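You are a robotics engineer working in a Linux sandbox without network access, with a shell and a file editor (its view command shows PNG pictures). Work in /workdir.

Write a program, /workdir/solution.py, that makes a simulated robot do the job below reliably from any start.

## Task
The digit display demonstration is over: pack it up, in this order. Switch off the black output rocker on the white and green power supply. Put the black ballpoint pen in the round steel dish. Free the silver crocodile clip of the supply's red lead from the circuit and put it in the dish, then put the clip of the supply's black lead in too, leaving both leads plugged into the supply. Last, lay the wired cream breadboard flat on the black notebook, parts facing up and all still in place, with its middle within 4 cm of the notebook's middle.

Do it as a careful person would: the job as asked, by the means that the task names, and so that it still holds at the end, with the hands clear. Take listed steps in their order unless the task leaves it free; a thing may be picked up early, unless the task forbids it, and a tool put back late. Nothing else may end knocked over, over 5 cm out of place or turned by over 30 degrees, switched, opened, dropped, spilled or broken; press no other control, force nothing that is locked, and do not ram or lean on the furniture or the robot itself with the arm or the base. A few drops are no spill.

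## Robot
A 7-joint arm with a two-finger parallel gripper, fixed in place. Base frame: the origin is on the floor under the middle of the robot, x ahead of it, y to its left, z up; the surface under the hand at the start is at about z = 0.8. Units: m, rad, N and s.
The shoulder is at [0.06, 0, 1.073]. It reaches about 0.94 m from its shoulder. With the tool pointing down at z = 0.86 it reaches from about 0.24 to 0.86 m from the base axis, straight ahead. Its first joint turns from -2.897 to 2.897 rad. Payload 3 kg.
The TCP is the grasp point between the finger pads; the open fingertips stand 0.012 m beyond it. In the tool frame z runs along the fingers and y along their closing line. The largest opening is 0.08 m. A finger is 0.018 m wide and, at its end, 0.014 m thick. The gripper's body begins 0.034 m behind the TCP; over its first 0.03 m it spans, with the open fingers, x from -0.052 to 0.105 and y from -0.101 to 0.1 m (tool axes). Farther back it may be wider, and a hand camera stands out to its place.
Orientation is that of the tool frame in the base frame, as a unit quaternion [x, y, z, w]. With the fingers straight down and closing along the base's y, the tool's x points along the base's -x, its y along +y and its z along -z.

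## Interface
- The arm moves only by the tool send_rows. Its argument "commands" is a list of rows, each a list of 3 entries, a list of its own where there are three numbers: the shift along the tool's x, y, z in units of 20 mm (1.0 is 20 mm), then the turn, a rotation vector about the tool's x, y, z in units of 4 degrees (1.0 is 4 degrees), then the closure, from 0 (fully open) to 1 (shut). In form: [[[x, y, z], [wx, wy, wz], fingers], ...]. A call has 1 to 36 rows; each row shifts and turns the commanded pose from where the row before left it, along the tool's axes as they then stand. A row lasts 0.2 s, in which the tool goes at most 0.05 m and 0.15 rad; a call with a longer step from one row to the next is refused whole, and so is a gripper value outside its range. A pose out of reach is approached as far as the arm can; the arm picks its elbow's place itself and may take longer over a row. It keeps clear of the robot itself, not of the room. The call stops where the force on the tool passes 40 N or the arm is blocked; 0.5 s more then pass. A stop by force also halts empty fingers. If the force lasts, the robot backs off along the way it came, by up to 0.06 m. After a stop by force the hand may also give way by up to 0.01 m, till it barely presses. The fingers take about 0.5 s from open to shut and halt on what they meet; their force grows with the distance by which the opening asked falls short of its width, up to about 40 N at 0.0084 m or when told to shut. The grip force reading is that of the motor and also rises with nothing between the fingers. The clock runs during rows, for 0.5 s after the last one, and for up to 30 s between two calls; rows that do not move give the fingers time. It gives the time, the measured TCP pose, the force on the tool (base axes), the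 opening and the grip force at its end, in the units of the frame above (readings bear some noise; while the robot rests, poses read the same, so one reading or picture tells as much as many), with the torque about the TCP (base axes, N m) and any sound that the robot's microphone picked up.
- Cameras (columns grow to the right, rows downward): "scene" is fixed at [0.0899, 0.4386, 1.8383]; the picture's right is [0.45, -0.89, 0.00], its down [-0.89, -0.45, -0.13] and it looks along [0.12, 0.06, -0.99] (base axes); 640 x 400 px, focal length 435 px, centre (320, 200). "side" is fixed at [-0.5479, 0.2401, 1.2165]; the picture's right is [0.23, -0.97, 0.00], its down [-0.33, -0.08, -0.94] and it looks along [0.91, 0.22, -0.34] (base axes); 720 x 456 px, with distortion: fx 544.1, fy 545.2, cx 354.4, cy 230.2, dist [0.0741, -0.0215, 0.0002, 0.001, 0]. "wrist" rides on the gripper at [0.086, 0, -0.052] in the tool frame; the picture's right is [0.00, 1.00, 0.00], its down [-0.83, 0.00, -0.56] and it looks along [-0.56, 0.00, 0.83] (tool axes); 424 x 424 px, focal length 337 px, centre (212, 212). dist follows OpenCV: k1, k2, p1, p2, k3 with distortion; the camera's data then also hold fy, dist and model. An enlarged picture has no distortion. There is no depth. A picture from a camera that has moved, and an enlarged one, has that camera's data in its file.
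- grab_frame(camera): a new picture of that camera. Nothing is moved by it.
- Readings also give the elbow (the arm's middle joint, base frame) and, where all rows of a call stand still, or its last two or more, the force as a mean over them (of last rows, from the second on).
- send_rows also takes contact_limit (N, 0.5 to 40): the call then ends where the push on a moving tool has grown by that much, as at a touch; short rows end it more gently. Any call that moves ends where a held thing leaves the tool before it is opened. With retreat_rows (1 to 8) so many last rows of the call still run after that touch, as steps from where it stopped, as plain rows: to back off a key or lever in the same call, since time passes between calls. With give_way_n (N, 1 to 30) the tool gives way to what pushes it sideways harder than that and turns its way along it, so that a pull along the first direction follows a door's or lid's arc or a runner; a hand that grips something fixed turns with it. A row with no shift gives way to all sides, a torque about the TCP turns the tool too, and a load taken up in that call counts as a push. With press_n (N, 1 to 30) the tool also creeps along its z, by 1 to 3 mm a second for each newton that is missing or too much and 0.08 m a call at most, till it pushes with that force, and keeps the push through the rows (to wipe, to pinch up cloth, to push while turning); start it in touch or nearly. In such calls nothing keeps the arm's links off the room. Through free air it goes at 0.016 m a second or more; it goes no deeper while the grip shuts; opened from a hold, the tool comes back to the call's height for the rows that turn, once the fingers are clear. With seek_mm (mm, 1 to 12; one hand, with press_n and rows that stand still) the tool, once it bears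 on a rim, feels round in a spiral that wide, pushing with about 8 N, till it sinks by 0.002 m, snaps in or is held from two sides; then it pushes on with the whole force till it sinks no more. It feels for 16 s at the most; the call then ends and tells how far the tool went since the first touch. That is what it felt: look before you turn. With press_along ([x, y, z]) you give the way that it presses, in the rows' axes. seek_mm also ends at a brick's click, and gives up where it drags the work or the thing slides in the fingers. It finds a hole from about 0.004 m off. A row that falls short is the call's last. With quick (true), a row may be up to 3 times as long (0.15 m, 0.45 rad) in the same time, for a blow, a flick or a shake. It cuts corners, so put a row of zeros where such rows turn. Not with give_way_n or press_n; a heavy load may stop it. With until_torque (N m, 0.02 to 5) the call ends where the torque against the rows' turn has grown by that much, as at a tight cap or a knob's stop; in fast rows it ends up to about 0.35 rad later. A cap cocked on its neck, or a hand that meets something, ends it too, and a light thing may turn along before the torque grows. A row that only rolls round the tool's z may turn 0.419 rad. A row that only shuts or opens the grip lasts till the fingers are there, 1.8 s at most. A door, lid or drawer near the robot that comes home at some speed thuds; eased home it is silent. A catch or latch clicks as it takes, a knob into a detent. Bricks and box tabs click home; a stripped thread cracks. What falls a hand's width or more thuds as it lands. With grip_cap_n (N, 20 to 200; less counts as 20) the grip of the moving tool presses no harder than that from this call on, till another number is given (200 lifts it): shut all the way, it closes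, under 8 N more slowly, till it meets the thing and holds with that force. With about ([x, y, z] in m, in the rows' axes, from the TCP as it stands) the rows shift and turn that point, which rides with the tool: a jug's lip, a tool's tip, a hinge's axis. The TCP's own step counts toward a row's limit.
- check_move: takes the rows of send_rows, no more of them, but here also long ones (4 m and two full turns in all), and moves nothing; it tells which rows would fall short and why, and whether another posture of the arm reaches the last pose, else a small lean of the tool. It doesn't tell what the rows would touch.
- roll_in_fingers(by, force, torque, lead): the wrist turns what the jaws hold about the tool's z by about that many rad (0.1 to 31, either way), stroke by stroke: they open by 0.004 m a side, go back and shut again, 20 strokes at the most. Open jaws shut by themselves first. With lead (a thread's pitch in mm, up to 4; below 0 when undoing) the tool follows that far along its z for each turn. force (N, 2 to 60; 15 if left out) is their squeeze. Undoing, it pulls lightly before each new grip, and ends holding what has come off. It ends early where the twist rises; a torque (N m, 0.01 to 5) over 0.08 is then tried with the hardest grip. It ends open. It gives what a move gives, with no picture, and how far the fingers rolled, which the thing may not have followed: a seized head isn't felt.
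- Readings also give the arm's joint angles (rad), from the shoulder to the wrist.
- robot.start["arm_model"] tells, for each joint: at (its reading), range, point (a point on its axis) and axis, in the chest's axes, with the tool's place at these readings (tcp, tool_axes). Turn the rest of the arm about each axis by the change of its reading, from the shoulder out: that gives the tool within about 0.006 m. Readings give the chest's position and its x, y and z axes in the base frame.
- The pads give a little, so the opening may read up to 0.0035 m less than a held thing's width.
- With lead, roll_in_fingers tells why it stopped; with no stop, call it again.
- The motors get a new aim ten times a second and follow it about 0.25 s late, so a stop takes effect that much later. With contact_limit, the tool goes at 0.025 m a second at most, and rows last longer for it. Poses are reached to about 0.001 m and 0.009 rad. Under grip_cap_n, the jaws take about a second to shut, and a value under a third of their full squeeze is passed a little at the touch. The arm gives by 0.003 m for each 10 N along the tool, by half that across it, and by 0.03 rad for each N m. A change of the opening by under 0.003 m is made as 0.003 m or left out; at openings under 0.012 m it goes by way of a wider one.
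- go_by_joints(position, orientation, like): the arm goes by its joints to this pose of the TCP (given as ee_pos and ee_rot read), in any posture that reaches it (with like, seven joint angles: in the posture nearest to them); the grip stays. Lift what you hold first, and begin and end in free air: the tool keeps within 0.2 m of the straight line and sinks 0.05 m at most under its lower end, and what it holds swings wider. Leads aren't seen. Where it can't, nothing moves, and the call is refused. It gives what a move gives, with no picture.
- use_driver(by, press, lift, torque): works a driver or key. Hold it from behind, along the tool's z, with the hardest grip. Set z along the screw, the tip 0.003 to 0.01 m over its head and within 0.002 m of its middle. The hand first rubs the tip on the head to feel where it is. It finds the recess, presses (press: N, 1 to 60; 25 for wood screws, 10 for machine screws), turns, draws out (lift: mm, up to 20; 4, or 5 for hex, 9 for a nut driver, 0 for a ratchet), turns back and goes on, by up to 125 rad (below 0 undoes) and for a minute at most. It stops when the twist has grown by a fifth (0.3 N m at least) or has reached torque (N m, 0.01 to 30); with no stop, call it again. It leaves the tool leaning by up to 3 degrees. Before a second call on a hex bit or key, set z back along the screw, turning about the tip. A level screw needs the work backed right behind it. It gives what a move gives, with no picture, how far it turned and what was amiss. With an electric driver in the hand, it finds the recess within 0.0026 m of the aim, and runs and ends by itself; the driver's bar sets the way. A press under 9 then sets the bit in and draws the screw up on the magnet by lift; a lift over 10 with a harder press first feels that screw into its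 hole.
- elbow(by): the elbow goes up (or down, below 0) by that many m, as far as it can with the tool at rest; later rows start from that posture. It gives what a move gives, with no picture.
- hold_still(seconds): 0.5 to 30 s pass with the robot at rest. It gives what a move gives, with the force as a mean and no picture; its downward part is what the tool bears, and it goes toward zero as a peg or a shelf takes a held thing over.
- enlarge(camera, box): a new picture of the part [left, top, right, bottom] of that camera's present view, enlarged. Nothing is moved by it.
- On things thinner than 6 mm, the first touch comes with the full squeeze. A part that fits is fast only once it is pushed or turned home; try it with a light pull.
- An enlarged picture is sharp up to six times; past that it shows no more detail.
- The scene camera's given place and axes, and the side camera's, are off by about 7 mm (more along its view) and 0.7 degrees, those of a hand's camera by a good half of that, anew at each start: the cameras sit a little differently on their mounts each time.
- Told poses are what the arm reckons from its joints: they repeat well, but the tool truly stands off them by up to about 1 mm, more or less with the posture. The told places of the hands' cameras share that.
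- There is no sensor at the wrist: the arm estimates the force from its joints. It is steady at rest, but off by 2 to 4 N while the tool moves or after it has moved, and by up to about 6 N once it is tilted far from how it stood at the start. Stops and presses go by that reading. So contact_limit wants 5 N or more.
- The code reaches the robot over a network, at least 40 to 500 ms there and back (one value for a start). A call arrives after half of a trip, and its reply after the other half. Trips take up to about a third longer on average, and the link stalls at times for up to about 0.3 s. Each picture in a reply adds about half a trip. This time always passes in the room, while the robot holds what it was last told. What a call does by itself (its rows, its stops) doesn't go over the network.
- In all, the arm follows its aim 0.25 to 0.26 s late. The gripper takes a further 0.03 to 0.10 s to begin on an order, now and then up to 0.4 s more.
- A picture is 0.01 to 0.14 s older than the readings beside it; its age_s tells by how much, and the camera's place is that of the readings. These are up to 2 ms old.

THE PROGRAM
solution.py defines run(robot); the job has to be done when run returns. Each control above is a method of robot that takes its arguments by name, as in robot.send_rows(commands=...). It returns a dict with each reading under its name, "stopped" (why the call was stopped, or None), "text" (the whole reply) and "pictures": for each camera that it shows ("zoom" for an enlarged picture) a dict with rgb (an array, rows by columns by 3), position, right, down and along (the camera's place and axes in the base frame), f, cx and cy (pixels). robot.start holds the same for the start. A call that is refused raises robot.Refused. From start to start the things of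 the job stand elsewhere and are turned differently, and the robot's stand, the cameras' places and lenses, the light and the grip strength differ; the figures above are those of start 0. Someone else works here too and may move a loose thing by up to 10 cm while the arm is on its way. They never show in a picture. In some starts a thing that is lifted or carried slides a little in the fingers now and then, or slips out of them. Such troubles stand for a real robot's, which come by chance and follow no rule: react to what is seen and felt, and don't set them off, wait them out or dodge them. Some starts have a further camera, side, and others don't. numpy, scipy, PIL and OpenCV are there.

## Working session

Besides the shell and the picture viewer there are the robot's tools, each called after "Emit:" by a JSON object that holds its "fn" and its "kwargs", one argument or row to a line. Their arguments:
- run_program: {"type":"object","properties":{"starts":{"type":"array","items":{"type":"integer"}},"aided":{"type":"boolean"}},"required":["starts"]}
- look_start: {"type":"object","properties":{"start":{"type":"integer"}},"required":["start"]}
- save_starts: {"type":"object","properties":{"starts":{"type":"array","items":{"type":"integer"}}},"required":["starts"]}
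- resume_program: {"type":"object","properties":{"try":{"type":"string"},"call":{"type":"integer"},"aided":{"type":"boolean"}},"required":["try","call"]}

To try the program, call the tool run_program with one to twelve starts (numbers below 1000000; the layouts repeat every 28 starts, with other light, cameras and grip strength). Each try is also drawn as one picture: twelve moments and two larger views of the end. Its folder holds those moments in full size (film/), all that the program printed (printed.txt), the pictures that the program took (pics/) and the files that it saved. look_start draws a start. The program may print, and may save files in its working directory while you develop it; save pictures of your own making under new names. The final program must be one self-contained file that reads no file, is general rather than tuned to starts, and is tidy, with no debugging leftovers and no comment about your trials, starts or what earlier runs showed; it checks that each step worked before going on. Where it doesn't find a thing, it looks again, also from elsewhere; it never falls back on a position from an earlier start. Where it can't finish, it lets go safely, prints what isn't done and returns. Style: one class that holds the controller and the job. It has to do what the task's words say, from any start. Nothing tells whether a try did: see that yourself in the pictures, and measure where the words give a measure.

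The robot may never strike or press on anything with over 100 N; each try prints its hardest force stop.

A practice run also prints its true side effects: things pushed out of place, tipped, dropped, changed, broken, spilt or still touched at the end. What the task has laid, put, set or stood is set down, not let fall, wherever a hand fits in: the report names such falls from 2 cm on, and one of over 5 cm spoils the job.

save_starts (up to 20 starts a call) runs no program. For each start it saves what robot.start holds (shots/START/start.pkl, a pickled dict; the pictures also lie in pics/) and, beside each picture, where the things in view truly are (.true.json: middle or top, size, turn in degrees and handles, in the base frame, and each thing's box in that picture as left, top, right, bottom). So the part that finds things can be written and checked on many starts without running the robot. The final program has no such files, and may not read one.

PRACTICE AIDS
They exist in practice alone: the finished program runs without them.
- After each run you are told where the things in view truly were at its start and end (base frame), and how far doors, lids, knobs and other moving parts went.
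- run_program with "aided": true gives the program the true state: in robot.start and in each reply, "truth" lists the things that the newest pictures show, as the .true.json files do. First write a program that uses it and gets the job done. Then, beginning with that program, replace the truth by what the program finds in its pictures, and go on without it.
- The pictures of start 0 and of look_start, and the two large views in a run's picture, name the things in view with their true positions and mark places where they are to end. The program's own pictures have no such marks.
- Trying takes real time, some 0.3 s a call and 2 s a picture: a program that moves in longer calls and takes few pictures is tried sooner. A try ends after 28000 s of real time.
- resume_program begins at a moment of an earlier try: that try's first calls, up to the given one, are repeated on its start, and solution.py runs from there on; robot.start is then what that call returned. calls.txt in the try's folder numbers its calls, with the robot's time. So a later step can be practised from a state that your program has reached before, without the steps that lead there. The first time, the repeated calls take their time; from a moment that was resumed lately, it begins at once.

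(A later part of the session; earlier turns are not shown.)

View /tmp/m0.png

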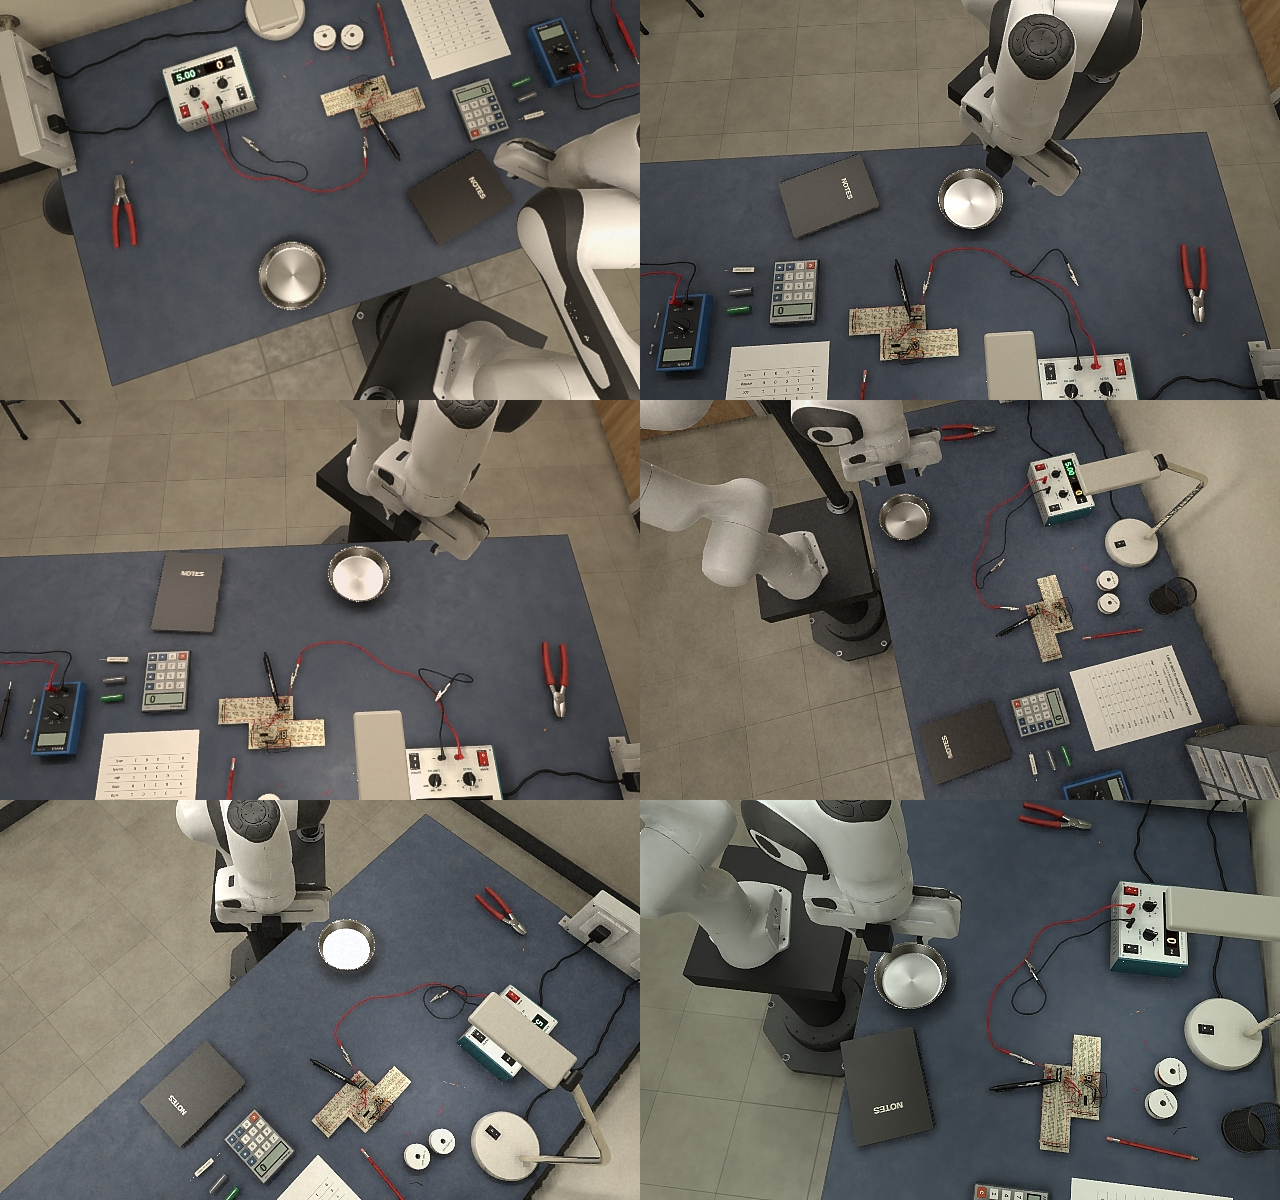

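View /tmp/m2.png

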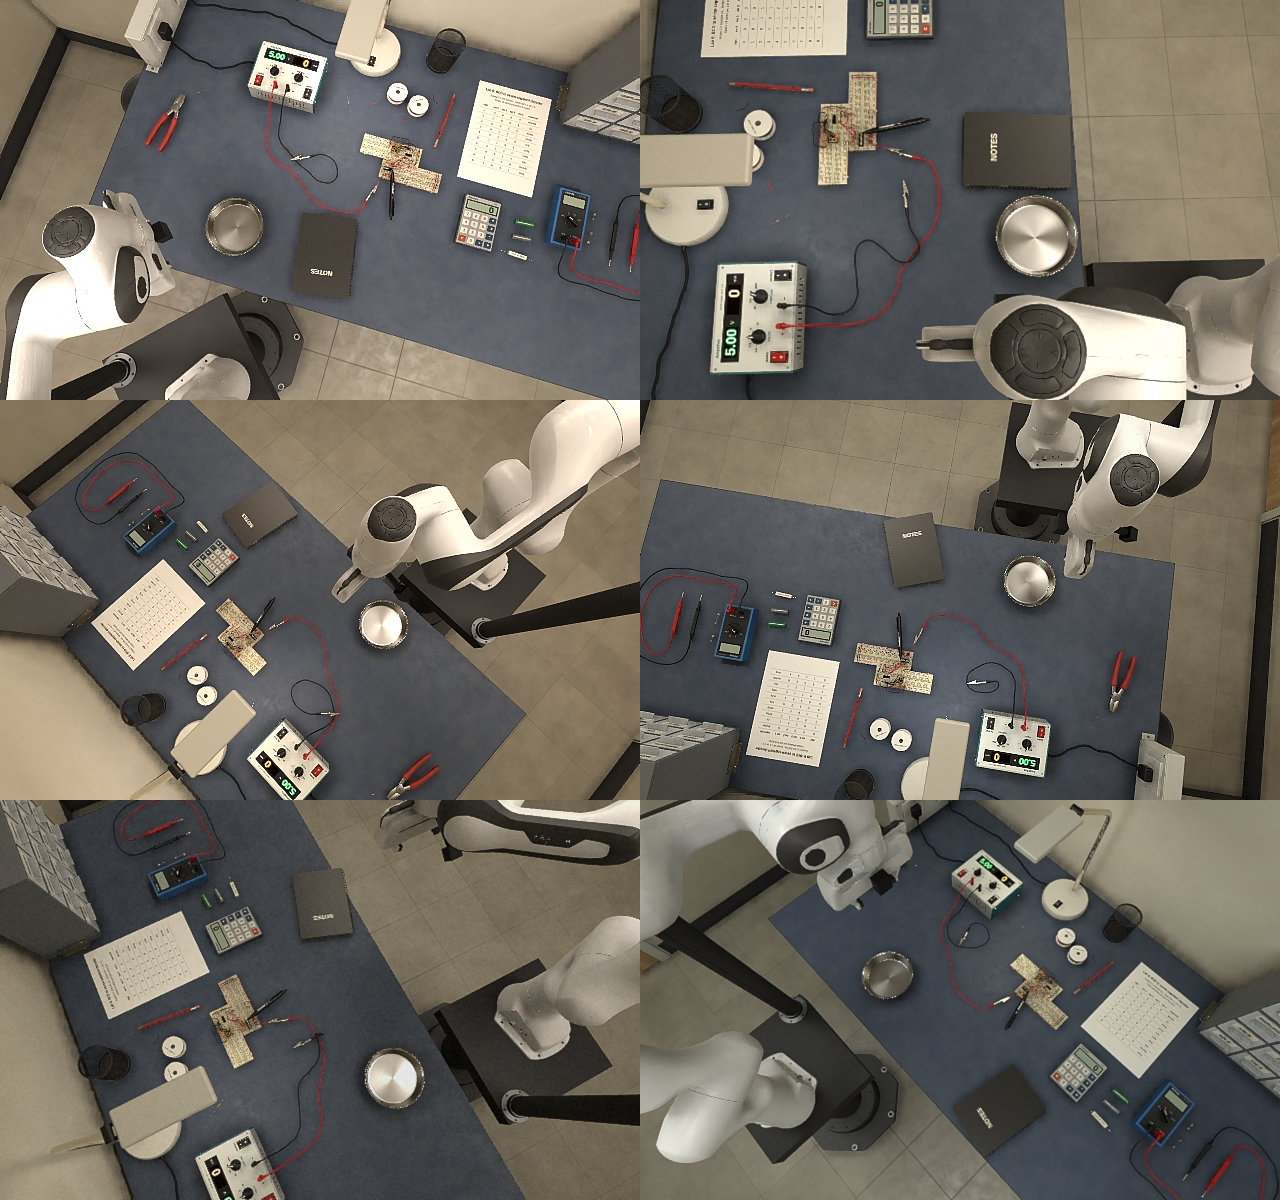

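```bash
cd /workdir; cat > t3.py <<'E'
import pickle,numpy as np,cv2
ims=[pickle.load(open(f'shots/{i}/start.pkl','rb'))['pictures']['side']['rgb'] for i in (1,3,5,11)]
ims=[cv2.resize(i,(720,456)) for i in ims]
cv2.imwrite(f'/tmp/s.png',np.vstack([np.hstack(ims[r*2:r*2+2]) for r in range(2)])[...,::-1])
for i in range(40):
    s=pickle.load(open(f'shots/{i}/start.pkl','rb'))
    print(i,[(c,p['rgb'].shape[:2],p.get('model')) for c,p in s['pictures'].items()],s['ee_pos'],s['joint angles'])
E
python3 t3.py
```

```text
0 [('scene', (400, 640), None), ('wrist', (424, 424), None), ('side', (456, 720), 'radial')] [0.3654, 0.164, 1.0975] [0.473, -0.656, 0.017, 2.616, 0.012, 1.185, 0.482]
1 [('scene', (400, 640), None), ('wrist', (424, 424), None), ('side', (456, 720), 'radial')] [0.4072, 0.2504, 1.1412] [0.585, -0.408, 0.035, 2.311, 0.016, 1.239, 0.613]
2 [('scene', (400, 640), None), ('wrist', (424, 424), None), ('side', (456, 720), 'radial')] [0.3793, 0.3048, 1.1583] [0.719, -0.372, 0.038, 2.234, 0.014, 1.279, 0.75]
3 [('scene', (400, 640), None), ('wrist', (424, 424), None), ('side', (456, 720), 'radial')] [0.0576, 0.3833, 1.1464] [1.19, -0.588, 0.318, 2.414, 0.183, 1.297, 1.412]
4 [('scene', (400, 640), None), ('wrist', (424, 424), None), ('side', (456, 720), 'radial')] [0.3945, 0.1132, 1.1225] [0.297, -0.648, 0.026, 2.545, 0.016, 1.244, 0.312]
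5 [('scene', (400, 640), None), ('wrist', (424, 424), None), ('side', (456, 720), 'radial')] [0.2049, 0.4081, 1.1446] [1.194, -0.394, 0.031, 2.29, 0.012, 1.244, 1.218]
6 [('scene', (400, 640), None), ('wrist', (424, 424), None), ('side', (456, 720), 'radial')] [0.3952, 0.2811, 1.1036] [0.696, -0.358, 0.002, 2.365, 0.0, 1.134, 0.696]
7 [('scene', (400, 640), None), ('wrist', (424, 424), None), ('side', (456, 720), 'radial')] [0.3571, 0.1568, 1.1205] [0.442, -0.709, 0.037, 2.59, 0.024, 1.26, 0.461]
8 [('scene', (400, 640), None), ('wrist', (424, 424), None), ('side', (456, 720), 'radial')] [0.2783, 0.3385, 1.1719] [1.063, -0.496, -0.054, 2.306, -0.026, 1.332, 1.023]
9 [('scene', (400, 640), None), ('wrist', (424, 424), None), ('side', (456, 720), 'radial')] [-0.0365, 0.3892, 1.1187] [1.23, -0.559, 0.503, 2.424, 0.274, 1.232, 1.574]
10 [('scene', (400, 640), None), ('wrist', (424, 424), None), ('side', (456, 720), 'radial')] [0.4751, -0.0295, 1.1026] [-0.049, -0.426, -0.021, 2.426, -0.009, 1.141, -0.065]
11 [('scene', (400, 640), None), ('wrist', (424, 424), None), ('side', (456, 720), 'radial')] [0.249, -0.3656, 1.1526] [-1.068, -0.464, -0.021, 2.332, -0.01, 1.274, -1.086]
12 [('scene', (400, 640), None), ('wrist', (424, 424), None), ('side', (456, 720), 'radial')] [0.1621, 0.3475, 1.0661] [1.283, -0.578, 0.002, 2.642, 0.002, 1.075, 1.285]
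13 [('scene', (400, 640), None), ('wrist', (424, 424), None), ('side', (456, 720), 'radial')] [0.0302, 0.432, 1.1369] [1.084, -0.449, 0.482, 2.304, 0.215, 1.246, 1.456]
14 [('scene', (400, 640), None), ('wrist', (424, 424), None), ('side', (456, 720), 'radial')] [0.2195, 0.4135, 1.1163] [1.192, -0.349, 0.009, 2.323, 0.003, 1.168, 1.199]
15 [('scene', (400, 640), None), ('wrist', (424, 424), None), ('side', (456, 720), 'radial')] [0.0073, 0.4284, 1.1188] [1.009, -0.476, 0.6, 2.342, 0.281, 1.215, 1.456]
16 [('scene', (400, 640), None), ('wrist', (424, 424), None), ('side', (456, 720), 'radial')] [0.4672, 0.226, 1.1514] [0.48, -0.293, 0.023, 2.18, 0.007, 1.257, 0.501]
17 [('scene', (400, 640), None), ('wrist', (424, 424), None), ('side', (456, 720), 'radial')] [-0.0213, 0.5121, 1.1682] [0.504, -0.333, 1.084, 1.967, 0.3, 1.344, 1.496]
18 [('scene', (400, 640), None), ('wrist', (424, 424), None), ('side', (456, 720), 'radial')] [0.4089, 0.2242, 1.1421] [0.536, -0.452, 0.03, 2.347, 0.014, 1.246, 0.559]
19 [('scene', (400, 640), None), ('wrist', (424, 424), None), ('side', (456, 720), 'radial')] [0.0352, 0.5515, 1.1039] [1.592, -0.012, 0.024, 1.997, 0.002, 1.154, 1.614]
20 [('scene', (400, 640), None), ('wrist', (424, 424), None), ('side', (456, 720), 'radial')] [0.4079, 0.3205, 1.0877] [0.714, -0.236, 0.028, 2.29, 0.009, 1.087, 0.738]
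21 [('scene', (400, 640), None), ('wrist', (424, 424), None), ('side', (456, 720), 'radial')] [0.0082, 0.3817, 1.123] [1.087, -0.63, 0.522, 2.454, 0.312, 1.265, 1.426]
22 [('scene', (400, 640), None), ('wrist', (424, 424), None), ('side', (456, 720), 'radial')] [0.3599, 0.3291, 1.1426] [0.805, -0.356, 0.024, 2.26, 0.007, 1.236, 0.824]
23 [('scene', (400, 640), None), ('wrist', (424, 424), None), ('side', (456, 720), 'radial')] [0.1788, 0.4382, 1.1354] [1.297, -0.325, 0.009, 2.25, 0.003, 1.216, 1.304]
24 [('scene', (400, 640), None), ('wrist', (424, 424), None), ('side', (456, 720), 'radial')] [-0.0566, 0.4389, 1.1439] [1.127, -0.41, 0.613, 2.225, 0.243, 1.267, 1.627]
25 [('scene', (400, 640), None), ('wrist', (424, 424), None), ('side', (456, 720), 'radial')] [0.3832, 0.383, 1.1081] [0.866, -0.166, 0.005, 2.162, 0.0, 1.145, 0.871]
26 [('scene', (400, 640), None), ('wrist', (424, 424), None), ('side', (456, 720), 'radial')] [0.482, 0.0323, 1.1269] [0.061, -0.417, 0.014, 2.356, 0.005, 1.203, 0.072]
27 [('scene', (400, 640), None), ('wrist', (424, 424), None), ('side', (456, 720), 'radial')] [-0.0054, 0.4854, 1.1593] [1.114, -0.265, 0.532, 2.091, 0.138, 1.283, 1.593]
28 [('scene', (400, 640), None), ('wrist', (424, 424), None), ('side', (456, 720), 'radial')] [0.006, 0.417, 1.1374] [1.037, -0.52, 0.564, 2.332, 0.283, 1.271, 1.452]
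29 [('scene', (400, 640), None), ('wrist', (424, 424), None), ('side', (456, 720), 'radial')] [0.4135, -0.0629, 1.0894] [-0.159, -0.607, -0.016, 2.604, -0.01, 1.147, -0.169]
30 [('scene', (400, 640), None), ('wrist', (424, 424), None), ('side', (456, 720), 'radial')] [0.3728, 0.1162, 1.0768] [0.969, -0.806, -0.543, 2.674, -0.408, 1.225, 0.717]
31 [('scene', (400, 640), None), ('wrist', (424, 424), None), ('side', (456, 720), 'radial')] [0.3125, 0.3712, 1.153] [0.946, -0.347, 0.023, 2.227, 0.009, 1.262, 0.965]
32 [('scene', (400, 640), None), ('wrist', (424, 424), None), ('side', (456, 720), 'radial')] [0.3541, 0.3067, 1.1205] [0.77, -0.408, 0.033, 2.365, 0.014, 1.185, 0.794]
33 [('scene', (400, 640), None), ('wrist', (424, 424), None), ('side', (456, 720), 'radial')] [0.2897, 0.479, 1.1201] [1.093, -0.082, 0.03, 2.037, 0.002, 1.185, 1.122]
34 [('scene', (400, 640), None), ('wrist', (424, 424), None), ('side', (456, 720), 'radial')] [-0.0168, 0.4334, 1.0672] [0.878, -0.463, 0.803, 2.409, 0.372, 1.096, 1.45]
35 [('scene', (400, 640), None), ('wrist', (424, 424), None), ('side', (456, 720), 'radial')] [-0.1208, 0.4939, 1.162] [1.1, -0.162, 0.77, 1.963, 0.117, 1.297, 1.833]
36 [('scene', (400, 640), None), ('wrist', (424, 424), None), ('side', (456, 720), 'radial')] [0.1639, 0.5226, 1.1248] [1.368, -0.079, 0.007, 2.021, 0.0, 1.201, 1.374]
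37 [('scene', (400, 640), None), ('wrist', (424, 424), None), ('side', (456, 720), 'radial')] [0.1288, 0.4694, 1.172] [1.318, -0.274, 0.096, 2.108, 0.026, 1.307, 1.401]
38 [('scene', (400, 640), None), ('wrist', (424, 424), None), ('side', (456, 720), 'radial')] [0.2311, 0.4735, 1.1319] [1.211, -0.171, 0.012, 2.105, 0.002, 1.21, 1.222]
39 [('scene', (400, 640), None), ('wrist', (424, 424), None), ('side', (456, 720), 'radial')] [0.4517, 0.0571, 1.167] [0.108, -0.518, 0.03, 2.337, 0.016, 1.323, 0.131]
```

View /tmp/s.png

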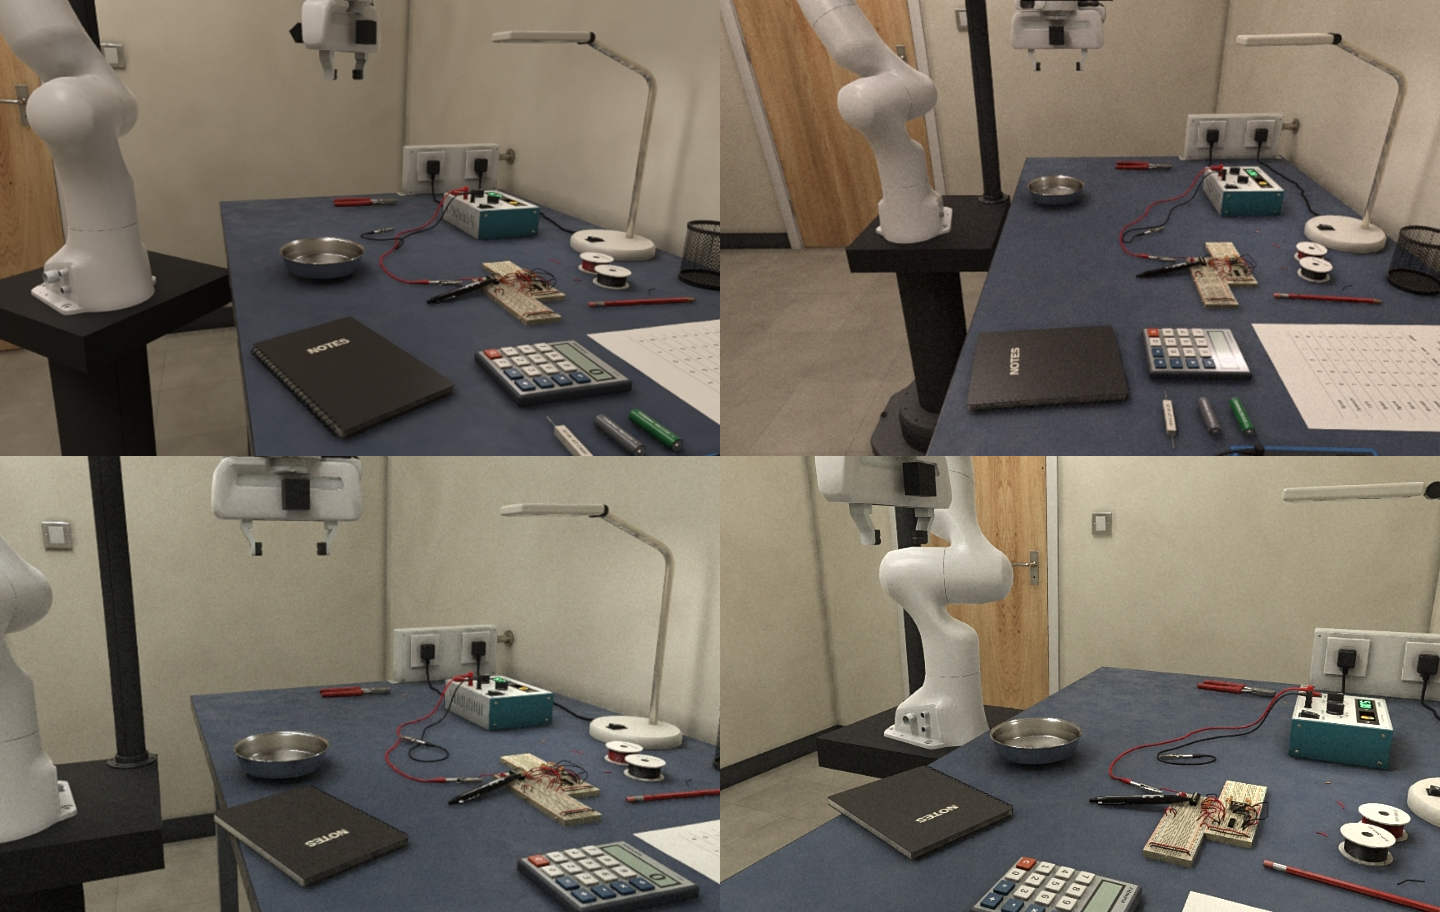

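```bash
mkdir -p /workdir/dev; cd /workdir; cat > dev/base.py <<'E'
import numpy as np, cv2, pickle
from scipy.spatial.transform import Rotation as Rot

def tool_rot(heading, pitch=0.0):
    c, s = np.cos(heading), np.sin(heading)
    R = np.array([[-c, -s, 0], [-s, c, 0], [0, 0, -1.0]])
    return R @ Rot.from_rotvec([0, pitch, 0]).as_matrix()

class Arm:
    def __init__(self, robot):
        self.r = robot; self.s = robot.start; self.grip = 0.0; self.T={}
        self.note(robot.start); self.n=0
    def note(self, s):
        if 'ee_pos' in s: self.s = s
        tr=s.get('truth')
        if tr:
            for t in (tr['things'] if isinstance(tr,dict) else tr): self.T[t['name']]=t
        return s
    @property
    def p(self): return np.array(self.s['ee_pos'])
    @property
    def R(self): return Rot.from_quat(self.s['ee_rot']).as_matrix()
    def rows(self, way, step=0.04, turn=0.14):
        p, R = self.p, self.R; out = []
        for q, Q in way:
            Q = R if Q is None else Q; q=np.array(q,float)
            w = Rot.from_matrix(R.T @ Q).as_rotvec()
            n = max(1, int(np.ceil(max(np.linalg.norm(q - p) / step, np.linalg.norm(w) / turn))))
            d = (q - p) / n
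            for _ in range(n):
                out.append([list(map(float,R.T @ d / 0.02)), list(map(float,np.degrees(w / n) / 4)), float(self.grip)])
                R = R @ Rot.from_rotvec(w / n).as_matrix()
            p = q
        return out
    def go(self, way, step=0.04, turn=0.14, **kw):
        rows = self.rows(way, step, turn)
        for i in range(0, len(rows), 36):
            s = self.note(self.r.send_rows(commands=rows[i:i + 36], **kw))
            if s['stopped']: break
        print('go',np.round(way[-1][0],4),'err',np.round(self.p-way[-1][0],4),'t',s['t'],'F',s['wrist_force'],'w',s['width'],s['finger_force'],'q',s['joint angles'],s['stopped'],list(s.get('pictures',{})))
        return s
    def fingers(self, width, n=1, **kw):
        self.grip=float(np.clip(1-width/0.08,0,1))
        s=self.note(self.r.send_rows(commands=[[[0,0,0],[0,0,0],self.grip]]*n,**kw))
        print('fingers',width,s['width'],s['finger_force'],s['wrist_force'],s['ee_pos'],s['t'],s['stopped'])
        return s
    def view_pose(self, target, heading, dist, pitch):
        R=tool_rot(heading,pitch)
        along=R@np.array([-0.56,0,0.83]); along/=np.linalg.norm(along)
        return np.array(target)-dist*along-R@np.array([0.086,0,-0.052]),R
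    def grab(self,cam='wrist'):
        return self.note(self.r.grab_frame(camera=cam))
    def show(self,*names):
        for n in names: print('   ',{k:v for k,v in self.T.get(n,{}).items() if k!='box'})
def proj(pic,P):
    d=np.asarray(P)-pic['position']; z=d@pic['along']
    return np.stack([pic['cx']+pic['f']*(d@pic['right'])/z,pic['cy']+pic['f']*(d@pic['down'])/z],-1)
E
cat > dev/e1.py <<'E'
def run(robot):
    a=Arm(robot)
    print(type(robot.start['truth']))
    b=a.T['wired breadboard']; y=np.radians(b['yaw']); c=np.array(b['centre']); c[2]=0
    B=lambda x,yy,z: c+Rot.from_rotvec([0,0,y]).apply([x,yy,z])
    sc=robot.start['pictures']['scene']
    for P,h in ((B(0,0,.8),60),(B(-.04,-.09,.8),40),(B(-.34,.1,.87),50)):
        u=proj(sc,P); s=robot.enlarge(camera='scene',box=[int(u[0]-h),int(u[1]-h),int(u[0]+h),int(u[1]+h)])
        print(s['text'],{k:(v if k!='rgb' else v.shape) for k,v in s['pictures']['zoom'].items()})
    H=y+np.pi/2
    s=a.go([a.view_pose(B(-.02,-.06,.8),H,.3,.4)]); print(s['text'])
    s=a.grab(); print(s['text'])
    a.go([a.view_pose(B(-.05,-.09,.8),H,.16,.5)])
    s=robot.enlarge(camera='wrist',box=[106,106,318,318]); print(s['text'],{k:(v if k!='rgb' else v.shape) for k,v in s['pictures']['zoom'].items()})
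    s=robot.enlarge(camera='wrist',box=[0,0,424,424]); print(s['text'],{k:(v if k!='rgb' else v.shape) for k,v in s['pictures']['zoom'].items()})
    a.go([a.view_pose(B(-.05,-.09,.8),H-1.3,.17,-.1)])
    s=robot.enlarge(camera='wrist',box=[106,106,318,318])
    a.go([(a.p+[0,0,.1],None),a.view_pose(B(-.295,.096,.87),H,.2,-.1)])
    s=robot.enlarge(camera='wrist',box=[142,142,282,282])
    for n in a.T: a.show(n)
E
cat dev/base.py dev/e1.py > solution.py
```

```text
(no output)
```

Emit:
{"fn": "run_program", "kwargs": {
  "starts": [3],
  "aided": true
}}

```text
start 3: the program ran to its end; ended at 13 s after 12 calls; force stops 0; side effects: none; picture: runs/003_start3/film.png
truly, at the start (base frame, m): supply output switch middle [0.09, 0.794, 0.87], turned to 10.0 degrees (shut -10.0, open 10.0); ballpoint pen middle [0.384, 0.608, 0.811], turned -77.0 degrees; steel parts dish middle [-0.007, 0.367, 0.821], turned -83.0 degrees; red lead alligator clip middle [0.327, 0.588, 0.803], turned -14.0 degrees; black lead alligator clip middle [0.201, 0.59, 0.803], turned 33.0 degrees; wired breadboard middle [0.385, 0.698, 0.804], turned 0.0 degrees; notebook middle [0.651, 0.382, 0.806], turned -175.0 degrees; red supply lead middle [0.112, 0.611, 0.814]; black supply lead middle [0.128, 0.633, 0.814]; black lead clip jaw middle [0.194, 0.611, 0.804], turned to -2.2 degrees (shut 0.0, open 21.0)
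truly, at the end (base frame, m): supply output switch middle [0.09, 0.794, 0.87], turned to 10.0 degrees (shut -10.0, open 10.0); ballpoint pen middle [0.384, 0.608, 0.811], turned -77.0 degrees; steel parts dish middle [-0.007, 0.367, 0.821], turned -83.0 degrees; red lead alligator clip middle [0.327, 0.588, 0.803], turned -14.0 degrees; black lead alligator clip middle [0.201, 0.59, 0.803], turned 33.0 degrees; wired breadboard middle [0.385, 0.698, 0.804], turned 0.0 degrees; notebook middle [0.651, 0.382, 0.806], turned -175.0 degrees; black supply lead plug middle [0.037, 0.784, 0.874], turned 0.0 degrees; red supply lead plug middle [0.003, 0.784, 0.874], turned 0.0 degrees; current limit selector middle [0.054, 0.831, 0.873], turned to 80.0 degrees (shut 0.0, open 120.0); voltage selector middle [-0.014, 0.831, 0.873], turned to 80.0 degrees (shut 0.0, open 160.0); bench power supply middle [0.02, 0.84, 0.834], turned 0.0 degrees; supply mains switch middle [-0.048, 0.794, 0.87], turned to 10.0 degrees (shut -10.0, open 10.0); black supply lead middle [0.128, 0.633, 0.814]; loose thirty-nine ohm resistor middle [0.2, 0.83, 0.801], turned -62.0 degrees; red supply lead middle [0.112, 0.611, 0.814]
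truly, parts that move: supply output switch turns from -10 (shut) to 10 (open) degrees: 10 at the start, 10 to 10 on the way, 10 at the end; black lead clip jaw turns from 0 (shut) to 21 (open) degrees: -2.2 at the start, -2.2 to -2.2 on the way, -2.2 at the end; red lead clip jaw turns from 0 (shut) to 21 (open) degrees: 0.1 at the start, 0.1 to 0.1 on the way, 0.1 at the end; current limit selector turns from 0 (shut) to 120 (open) degrees: 80 at the start, 80 to 80 on the way, 80 at the end; voltage selector turns from 0 (shut) to 160 (open) degrees: 80 at the start, 80 to 80 on the way, 80 at the end; supply mains switch turns from -10 (shut) to 10 (open) degrees: 10 at the start, 10 to 10 on the way, 10 at the end
 'size': [0.004, 0.016, 0.02], 'yaw': 0.0, 'tilt': 0, 'foot_top_z': [0.803, 0.823]}
    {'name': 'ground wire', 'centre': [0.338, 0.688, 0.808], 'size': [0.016, 0.015, 0.012], 'yaw': 0.0, 'tilt': 0, 'foot_top_z': [0.801, 0.814]}
    {'name': 'ground link jumper', 'centre': [0.351, 0.699, 0.81], 'size': [0.008, 0.011, 0.013], 'yaw': 0.0, 'tilt': 0, 'foot_top_z': [0.803, 0.816]}
    {'name': 'switch ten ground jumper', 'centre': [0.345, 0.652, 0.809], 'size': [0.002, 0.009, 0.01], 'yaw': 0.0, 'tilt': 0, 'foot_top_z': [0.803, 0.814]}
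    {'name': 'switch nine ground jumper', 'centre': [0.348, 0.652, 0.809], 'size': [0.002, 0.009, 0.01], 'yaw': 0.0, 'tilt': 0, 'foot_top_z': [0.803, 0.814]}
    {'name': 'switch eight ground jumper', 'centre': [0.351, 0.652, 0.809], 'size': [0.003, 0.009, 0.01], 'yaw': 0.0, 'tilt': 0, 'foot_top_z': [0.803, 0.814]}
    {'name': 'switch seven ground jumper', 'centre': [0.353, 0.652, 0.809], 'size': [0.002, 0.009, 0.01], 'yaw': 0.0, 'tilt': 0, 'foot_top_z': [0.803, 0.814]}
    {'name': 'switch six ground jumper', 'centre': [0.355, 0.652, 0.809], 'size': [0.002, 0.009, 0.01], 'yaw': 0.0, 'tilt': 0, 'foot_top_z': [0.803, 0.814]}
    {'name': 'switch four ground jumper', 'centre': [0.361, 0.652, 0.809], 'size': [0.003, 0.009, 0.01], 'yaw': 0.0, 'tilt': 0, 'foot_top_z': [0.803, 0.814]}
    {'name': 'switch three ground jumper', 'centre': [0.363, 0.652, 0.809], 'size': [0.002, 0.009, 0.01], 'yaw': 0.0, 'tilt': 0, 'foot_top_z': [0.803, 0.814]}
    {'name': 'black supply lead plug', 'centre': [0.037, 0.784, 0.874], 'size': [0.01, 0.021, 0.043], 'yaw': 0.0, 'tilt': 0, 'foot_top_z': [0.852, 0.895]}
    {'name': 'current limit selector', 'centre': [0.054, 0.831, 0.873], 'moves': 'turns', 'axis': [0.0, 0.0, -1.0], 'pivot': [0.054, 0.831, 0.866], 'now': 80.0, 'shut_open': [0.0, 120.0]}
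    {'name': 'red supply lead plug', 'centre': [0.003, 0.784, 0.874], 'size': [0.01, 0.021, 0.043], 'yaw': 0.0, 'tilt': 0, 'foot_top_z': [0.852, 0.895]}
    {'name': 'voltage selector', 'centre': [-0.014, 0.831, 0.873], 'moves': 'turns', 'axis': [0.0, 0.0, -1.0], 'pivot': [-0.014, 0.831, 0.866], 'now': 80.0, 'shut_open': [0.0, 160.0]}
    {'name': 'bench power supply', 'centre': [0.02, 0.84, 0.834], 'size': [0.19, 0.14, 0.068], 'yaw': 0.0, 'tilt': 0, 'foot_top_z': [0.8, 0.868]}
    {'name': 'supply mains switch', 'centre': [-0.048, 0.794, 0.87], 'moves': 'turns', 'axis': [-1.0, 0.0, 0.0], 'pivot': [-0.048, 0.794, 0.868], 'now': 10.0, 'shut_open': [-10.0, 10.0]}
```

```bash
cd /workdir/runs/003_start3; ls . pics film; cat calls.txt | cut -c1-200; grep -v "^    {" printed.txt | cut -c1-420 | grep -v -e '^chest' -e '^elbow' -e ^ft_ ; grep "^    {" printed.txt | python3 -c "
import sys,numpy as np
for l in sys.stdin:
    t=eval(l); o=np.array([.385,.698,0]); print(t['name'],(np.array(t['centre'])-o).round(3),t.get('size'),t.get('foot_top_z'),(np.array(t['pivot'])-o).round(3) if 'pivot' in t else '',t.get('handles',''))"
```

```text
.:
calls.txt
film
film.png
pics
printed.txt
solution.py

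film:
00_0s.png
01_0s.png
02_6s.png
03_6s.png
04_6s.png
05_6s.png
06_13s.png
07_13s.png
08_13s.png
09_13s.png
10_13s.png
11_13s.png

pics:
000_scene.json
000_scene.png
000_side.json
000_side.png
000_wrist.json
000_wrist.png
001_zoom.json
001_zoom.png
002_zoom.json
002_zoom.png
003_zoom.json
003_zoom.png
005_wrist.json
005_wrist.png
008_zoom.json
008_zoom.png
009_zoom.json
009_zoom.png
011_zoom.json
011_zoom.png
014_zoom.json
014_zoom.png
1 0.1 s enlarge
2 0.4 s enlarge
3 0.7 s enlarge
4 4.0 s send_rows
5 4.2 s grab_frame
6 5.8 s send_rows
7 6.0 s enlarge
8 6.3 s enlarge
9 9.2 s send_rows
10 9.4 s enlarge
11 12.8 s send_rows
12 13.0 s enlarge
<class 'list'>
3.33 times; it has an f, cx and cy of its own {'position': array([0.5566, 0.4039, 1.8841]), 'right': array([0.2453, 0.9694, 0.    ]), 'down': array([ 0.9398, -0.2378, -0.2455]), 'along': array([-0.238 ,  0.0602, -0.9694]), 'f': 1307.6, 'cx': 36.7, 'cy': 160.0, 'age_s': 0.038, 'rgb': (400, 640, 3)}
5.00 times; it has an f, cx and cy of its own {'position': array([0.5566, 0.4039, 1.8841]), 'right': array([0.2453, 0.9694, 0.    ]), 'down': array([ 0.9398, -0.2378, -0.2455]), 'along': array([-0.238 ,  0.0602, -0.9694]), 'f': 1961.4, 'cx': 65.0, 'cy': 170.0, 'age_s': 0.051, 'rgb': (400, 640, 3)}
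4.00 times; it has an f, cx and cy of its own {'position': array([0.5566, 0.4039, 1.8841]), 'right': array([0.2453, 0.9694, 0.    ]), 'down': array([ 0.9398, -0.2378, -0.2455]), 'along': array([-0.238 ,  0.0602, -0.9694]), 'f': 1569.2, 'cx': -36.0, 'cy': 656.0, 'age_s': 0.065, 'rgb': (400, 640, 3)}
go [0.365  0.6393 1.013 ] err [ 0.0006 -0.0003  0.0024] t 4.0 F [-0.7, -2.2, 1.7] w 0.08 0.0 q [1.126, 1.025, 0.145, 0.581, -0.272, 1.909, -0.393] None []
t: 4.0
ee_pos: [0.3656, 0.639, 1.0154]
ee_rot: [0.695, -0.692, 0.14, 0.139]
wrist_force: [-0.7, -2.2, 1.7]
width: 0.08
finger_force: 0.0
joint angles: [1.126, 1.025, 0.145, 0.581, -0.272, 1.909, -0.393]
joints allow a turn about the tool's z of: [2.443, -3.316]
taken
go [0.335  0.6436 0.8724] err [-0.001   0.0001 -0.0019] t 5.8 F [-2.0, -1.6, -0.2] w 0.08 0.0 q [1.162, 1.161, 0.141, 0.707, -0.283, 1.759, -0.305] None []
2.00 times; it has an f, cx and cy of its own {'position': array([0.335 , 0.5924, 0.9581]), 'right': array([-1.    , -0.0014,  0.0048]), 'down': array([-9.000e-04,  9.954e-01,  9.550e-02]), 'along': array([-0.005 ,  0.0955, -0.9954]), 'f': 673.5, 'cx': 212.0, 'cy': 212.0, 'age_s': 0.046, 'rgb': (424, 424, 3)}
1.00 times; it has an f, cx and cy of its own {'position': array([0.3353, 0.5923, 0.9585]), 'right': array([-1.    , -0.0012,  0.005 ]), 'down': array([-7.000e-04,  9.953e-01,  9.660e-02]), 'along': array([-0.0051,  0.0966, -0.9953]), 'f': 336.7, 'cx': 212.0, 'cy': 212.0, 'age_s': 0.027, 'rgb': (424, 424, 3)}
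go [0.3177 0.6032 0.8876] err [-0.0002  0.0004 -0.0003] t 9.2 F [-0.4, -0.3, -0.1] w 0.08 0.1 q [1.229, 0.52, -0.052, 1.852, -0.082, 0.707, 0.977] None []
go [0.09   0.7569 0.9806] err [ 0.0005 -0.0005 -0.0015] t 12.8 F [0.3, -1.4, 0.6] w 0.08 0.0 q [1.333, 0.721, 0.279, 1.292, -0.209, 1.066, 0.061] None []
supply output switch [-0.295  0.096  0.87 ] None None [-0.295  0.096  0.868] 
ballpoint pen [-0.001 -0.09   0.811] [0.128, 0.013, 0.015] [0.796, 0.825]  
steel parts dish [-0.392 -0.331  0.821] [0.15, 0.146, 0.042] [0.8, 0.842]  
red lead alligator clip [-0.058 -0.11   0.803] [0.011, 0.073, 0.007] [0.8, 0.807]  
black lead alligator clip [-0.184 -0.108  0.803] [0.011, 0.073, 0.007] [0.8, 0.807]  
wired breadboard [0.    0.    0.804] [0.233, 0.109, 0.008] [0.8, 0.808]  
notebook [ 0.266 -0.316  0.806] [0.155, 0.21, 0.013] [0.8, 0.813]  
red supply lead [-0.273 -0.087  0.814] None None  
black supply lead [-0.257 -0.065  0.814] None None  
black lead clip jaw [-0.191 -0.087  0.804] None None [-0.191 -0.091  0.803] 
bit eight jumper [-0.002 -0.002  0.817] [0.047, 0.031, 0.026] [0.803, 0.83]  
bit four jumper [-0.006  0.     0.816] [0.034, 0.036, 0.024] [0.803, 0.828]  
ten-way switch block [-0.028 -0.028  0.81 ] [0.027, 0.009, 0.01] [0.805, 0.815]  
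bit two jumper [-0.006  0.     0.813] [0.028, 0.034, 0.018] [0.803, 0.822]  
bit one jumper [ 0.003 -0.002  0.81 ] [0.041, 0.031, 0.013] [0.803, 0.817]  
red lead clip jaw [-0.047 -0.091  0.804] None None [-0.05  -0.094  0.803] 
seven-segment display [-0.029  0.028  0.81 ] [0.013, 0.019, 0.012] [0.804, 0.816]  
segment e jumper [0.003 0.039 0.815] [0.051, 0.032, 0.024] [0.803, 0.827]  
segment d jumper [0.002 0.034 0.812] [0.043, 0.023, 0.018] [0.803, 0.821]  
large unused loop jumper [ 0.028 -0.047  0.813] [0.006, 0.015, 0.018] [0.803, 0.822]  
supply wire [-0.043 -0.066  0.807] [0.008, 0.031, 0.011] [0.801, 0.813]  
segment d resistor [-0.025  0.014  0.814] [0.014, 0.003, 0.019] [0.805, 0.823]  
segment e resistor [-0.028  0.019  0.815] [0.014, 0.004, 0.02] [0.805, 0.825]  
tall unused rail jumper [ 0.023 -0.007  0.813] [0.004, 0.016, 0.02] [0.803, 0.823]  
ground wire [-0.047 -0.01   0.808] [0.016, 0.015, 0.012] [0.801, 0.814]  
ground link jumper [-0.034  0.001  0.81 ] [0.008, 0.011, 0.013] [0.803, 0.816]  
switch ten ground jumper [-0.04  -0.046  0.809] [0.002, 0.009, 0.01] [0.803, 0.814]  
switch nine ground jumper [-0.037 -0.046  0.809] [0.002, 0.009, 0.01] [0.803, 0.814]  
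switch eight ground jumper [-0.034 -0.046  0.809] [0.003, 0.009, 0.01] [0.803, 0.814]  
switch seven ground jumper [-0.032 -0.046  0.809] [0.002, 0.009, 0.01] [0.803, 0.814]  
switch six ground jumper [-0.03  -0.046  0.809] [0.002, 0.009, 0.01] [0.803, 0.814]  
switch four ground jumper [-0.024 -0.046  0.809] [0.003, 0.009, 0.01] [0.803, 0.814]  
switch three ground jumper [-0.022 -0.046  0.809] [0.002, 0.009, 0.01] [0.803, 0.814]  
black supply lead plug [-0.348  0.086  0.874] [0.01, 0.021, 0.043] [0.852, 0.895]  
current limit selector [-0.331  0.133  0.873] None None [-0.331  0.133  0.866] 
red supply lead plug [-0.382  0.086  0.874] [0.01, 0.021, 0.043] [0.852, 0.895]  
voltage selector [-0.399  0.133  0.873] None None [-0.399  0.133  0.866] 
bench power supply [-0.365  0.142  0.834] [0.19, 0.14, 0.068] [0.8, 0.868]  
supply mains switch [-0.433  0.096  0.87 ] None None [-0.433  0.096  0.868] 
```

```bash
cd /workdir; cat > dev/mos.py <<'E'
import sys,cv2,numpy as np
def mosaic(ims,cols,h,out,labels=None):
    ims=[cv2.resize(i,(int(i.shape[1]*h/i.shape[0]),h),interpolation=cv2.INTER_CUBIC if h>i.shape[0] else cv2.INTER_AREA) for i in ims]
    w=max(i.shape[1] for i in ims); rows=-(-len(ims)//cols)
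    M=np.zeros((rows*h,cols*w,3),np.uint8)
    for k,i in enumerate(ims):
        if i.ndim==2: i=cv2.cvtColor(i,cv2.COLOR_GRAY2BGR)
        i=np.ascontiguousarray(i)
        if labels: cv2.putText(i,str(labels[k]),(3,13),0,.45,(0,255,255),1)
        M[k//cols*h:k//cols*h+h,k%cols*w:k%cols*w+i.shape[1]]=i
    cv2.imwrite(out,M)
if __name__=='__main__':
    fs=sys.argv[3:]
    mosaic([cv2.imread(f) for f in fs],int(sys.argv[1]),int(sys.argv[2]),'/tmp/m.png',[f.replace('runs/','').replace('pics/','').replace('_start','s')[-24:-4] for f in fs])
E
cd runs/003_start3/pics; python3 /workdir/dev/mos.py 3 560 005_wrist.png 008_zoom.png 009_zoom.png 011_zoom.png 014_zoom.png; cp /tmp/m.png /tmp/a.png;  python3 /workdir/dev/mos.py 3 400 001_zoom.png 002_zoom.png 003_zoom.png
```

```text
(no output)
```

View /tmp/a.png

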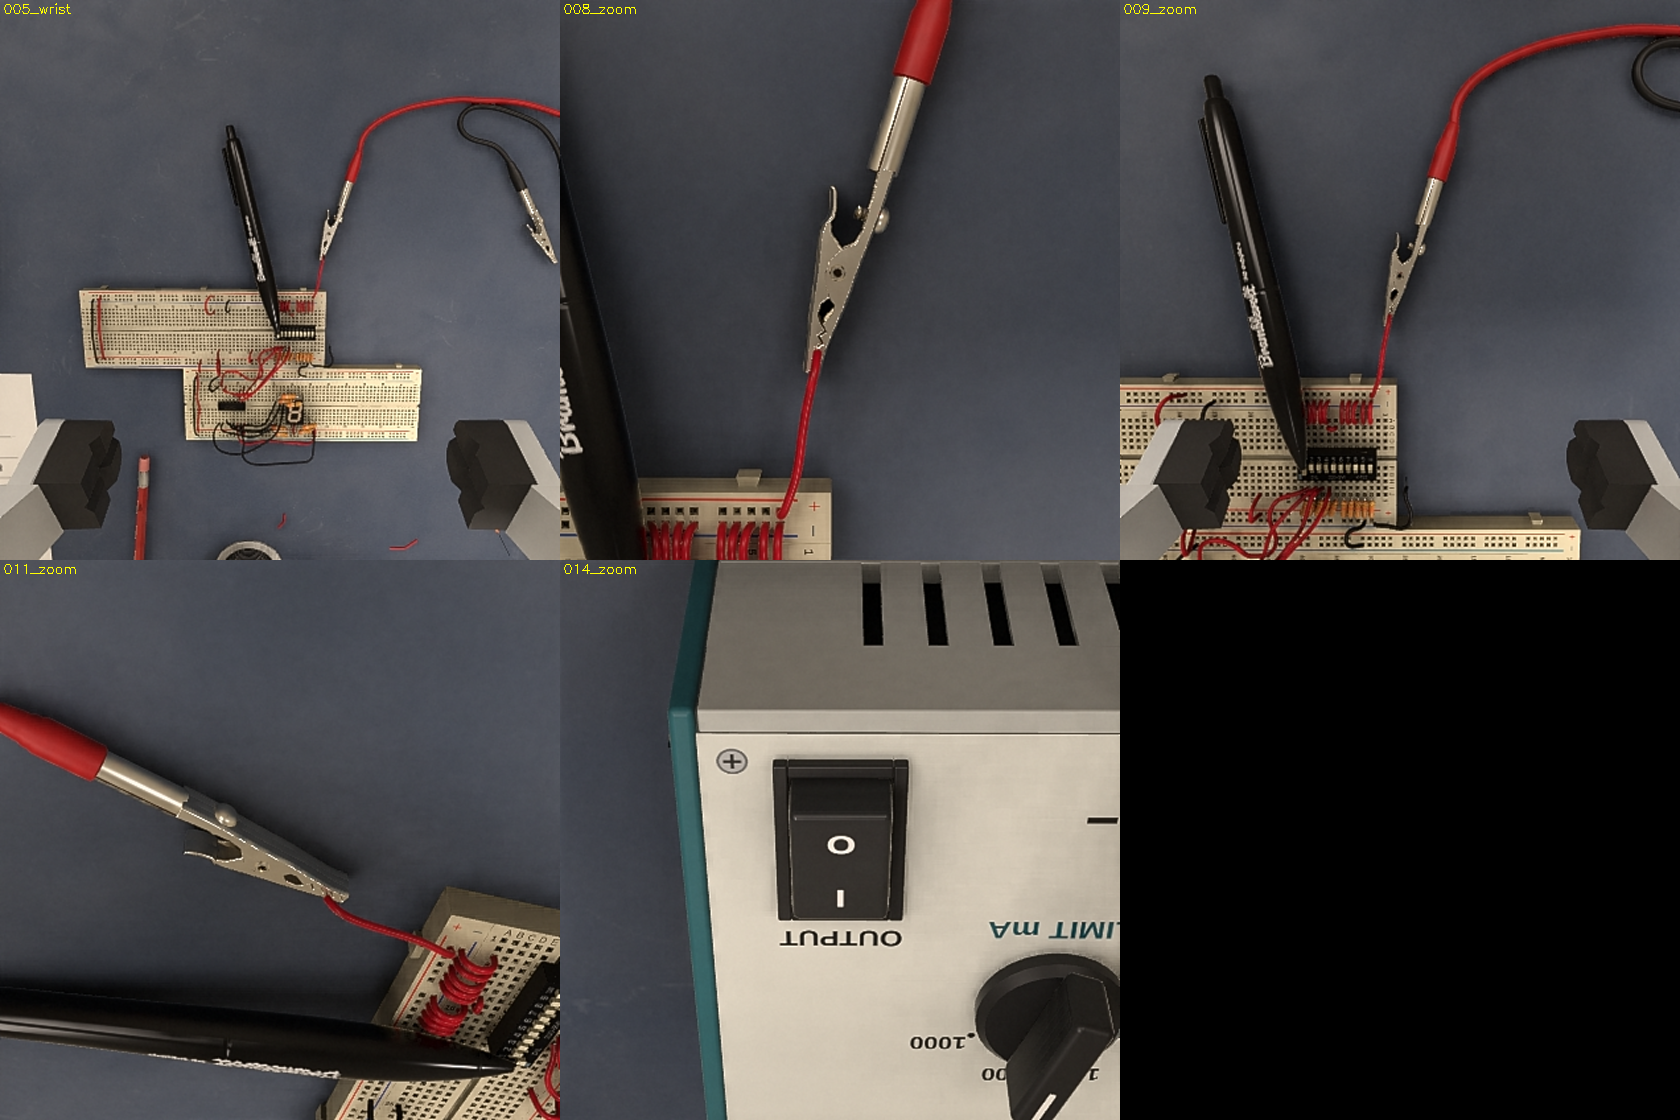

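View /tmp/m.png

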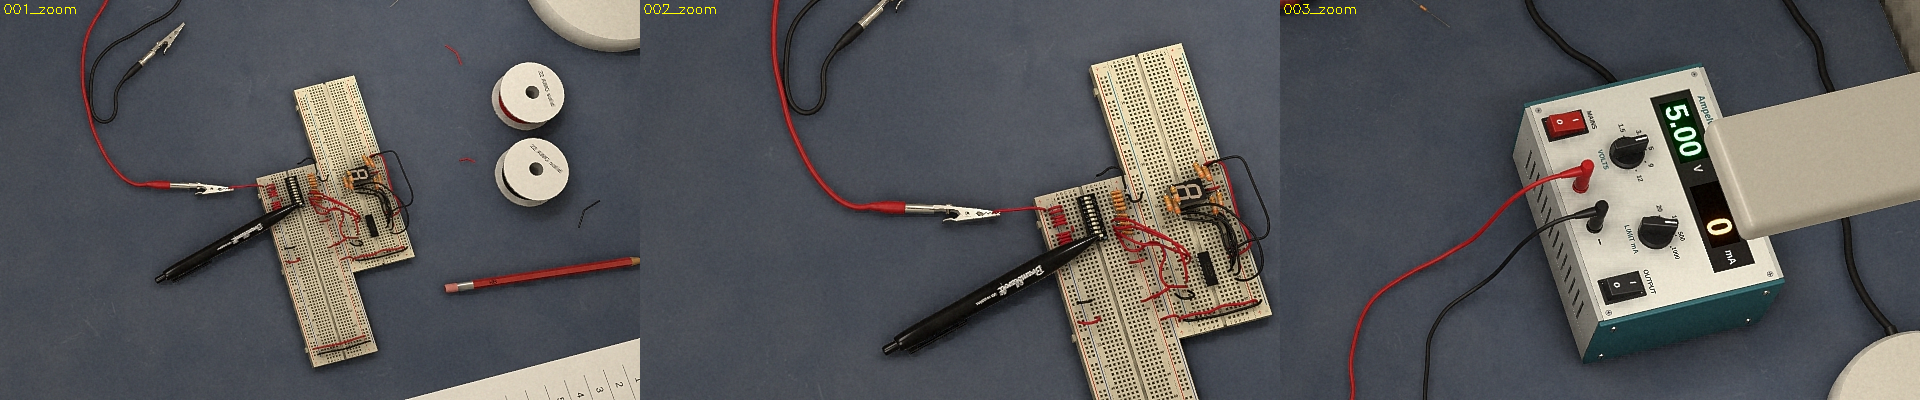

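```bash
cd /workdir; cat > dev/e2.py <<'E'
def run(robot):
    a=Arm(robot)
    b=a.T['wired breadboard']; y=np.radians(b['yaw']); c=np.array(b['centre']); c[2]=0
    B=lambda x,yy,z: c+Rot.from_rotvec([0,0,y]).apply([x,yy,z])
    def zoom(cam,P,h):
        u=proj(robot.start['pictures'][cam],P); return a.note(robot.enlarge(camera=cam,box=[int(u[0]-h),int(u[1]-h),int(u[0]+h),int(u[1]+h)]))
    H=y+np.pi/2
    d=np.array(a.T['steel parts dish']['centre'])
    zoom('side',d,40); zoom('scene',d,40)
    a.go([([d[0],d[1],.95],tool_rot(H))]); a.grab()
    sd=robot.start['pictures']['side']
    P=B(0.05,-.3,.95); v=P-sd['position']; hd=np.arctan2(v[1],v[0]); print(sd['position'],hd)
    a.go([(P,tool_rot(hd-np.pi/2))]); a.fingers(0,4); zoom('side',P,30); a.grab()
    a.go([(P,tool_rot(hd-np.pi))]); zoom('side',P,30); a.fingers(0.03,4); zoom('side',P,30); a.grab(); a.fingers(0,4)
    R=tool_rot(H,-.26)
    S=B(-.295,.096-.006,.875)
    tip=R@np.array([0.004,0,0.012])
    a.go([(B(-.3,-.1,.97),R),(S-tip+[0,0,.03],R)]); a.grab(); a.grab('side')
    a.go([(S-tip+[0,0,.005],R)]); a.grab(); zoom('side',S,30)
    s=a.go([(S-tip+[0,0,-.006],R)],step=.002,contact_limit=6); print(s['text'],s.keys()); zoom('side',S,30); a.show('supply output switch')
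    s=a.go([(S-tip+[0,0,-.008],R)],step=.002,contact_limit=6); print(s['text']); zoom('side',S,30); a.show('supply output switch')
    a.go([(S-tip+[0,0,.03],R)]); a.grab(); a.show('supply output switch')
    a.go([a.view_pose(B(-.33,.12,.87),H,.22,-.1)]); a.grab()
E
cat dev/base.py dev/e2.py > solution.py
```

```text
(no output)
```

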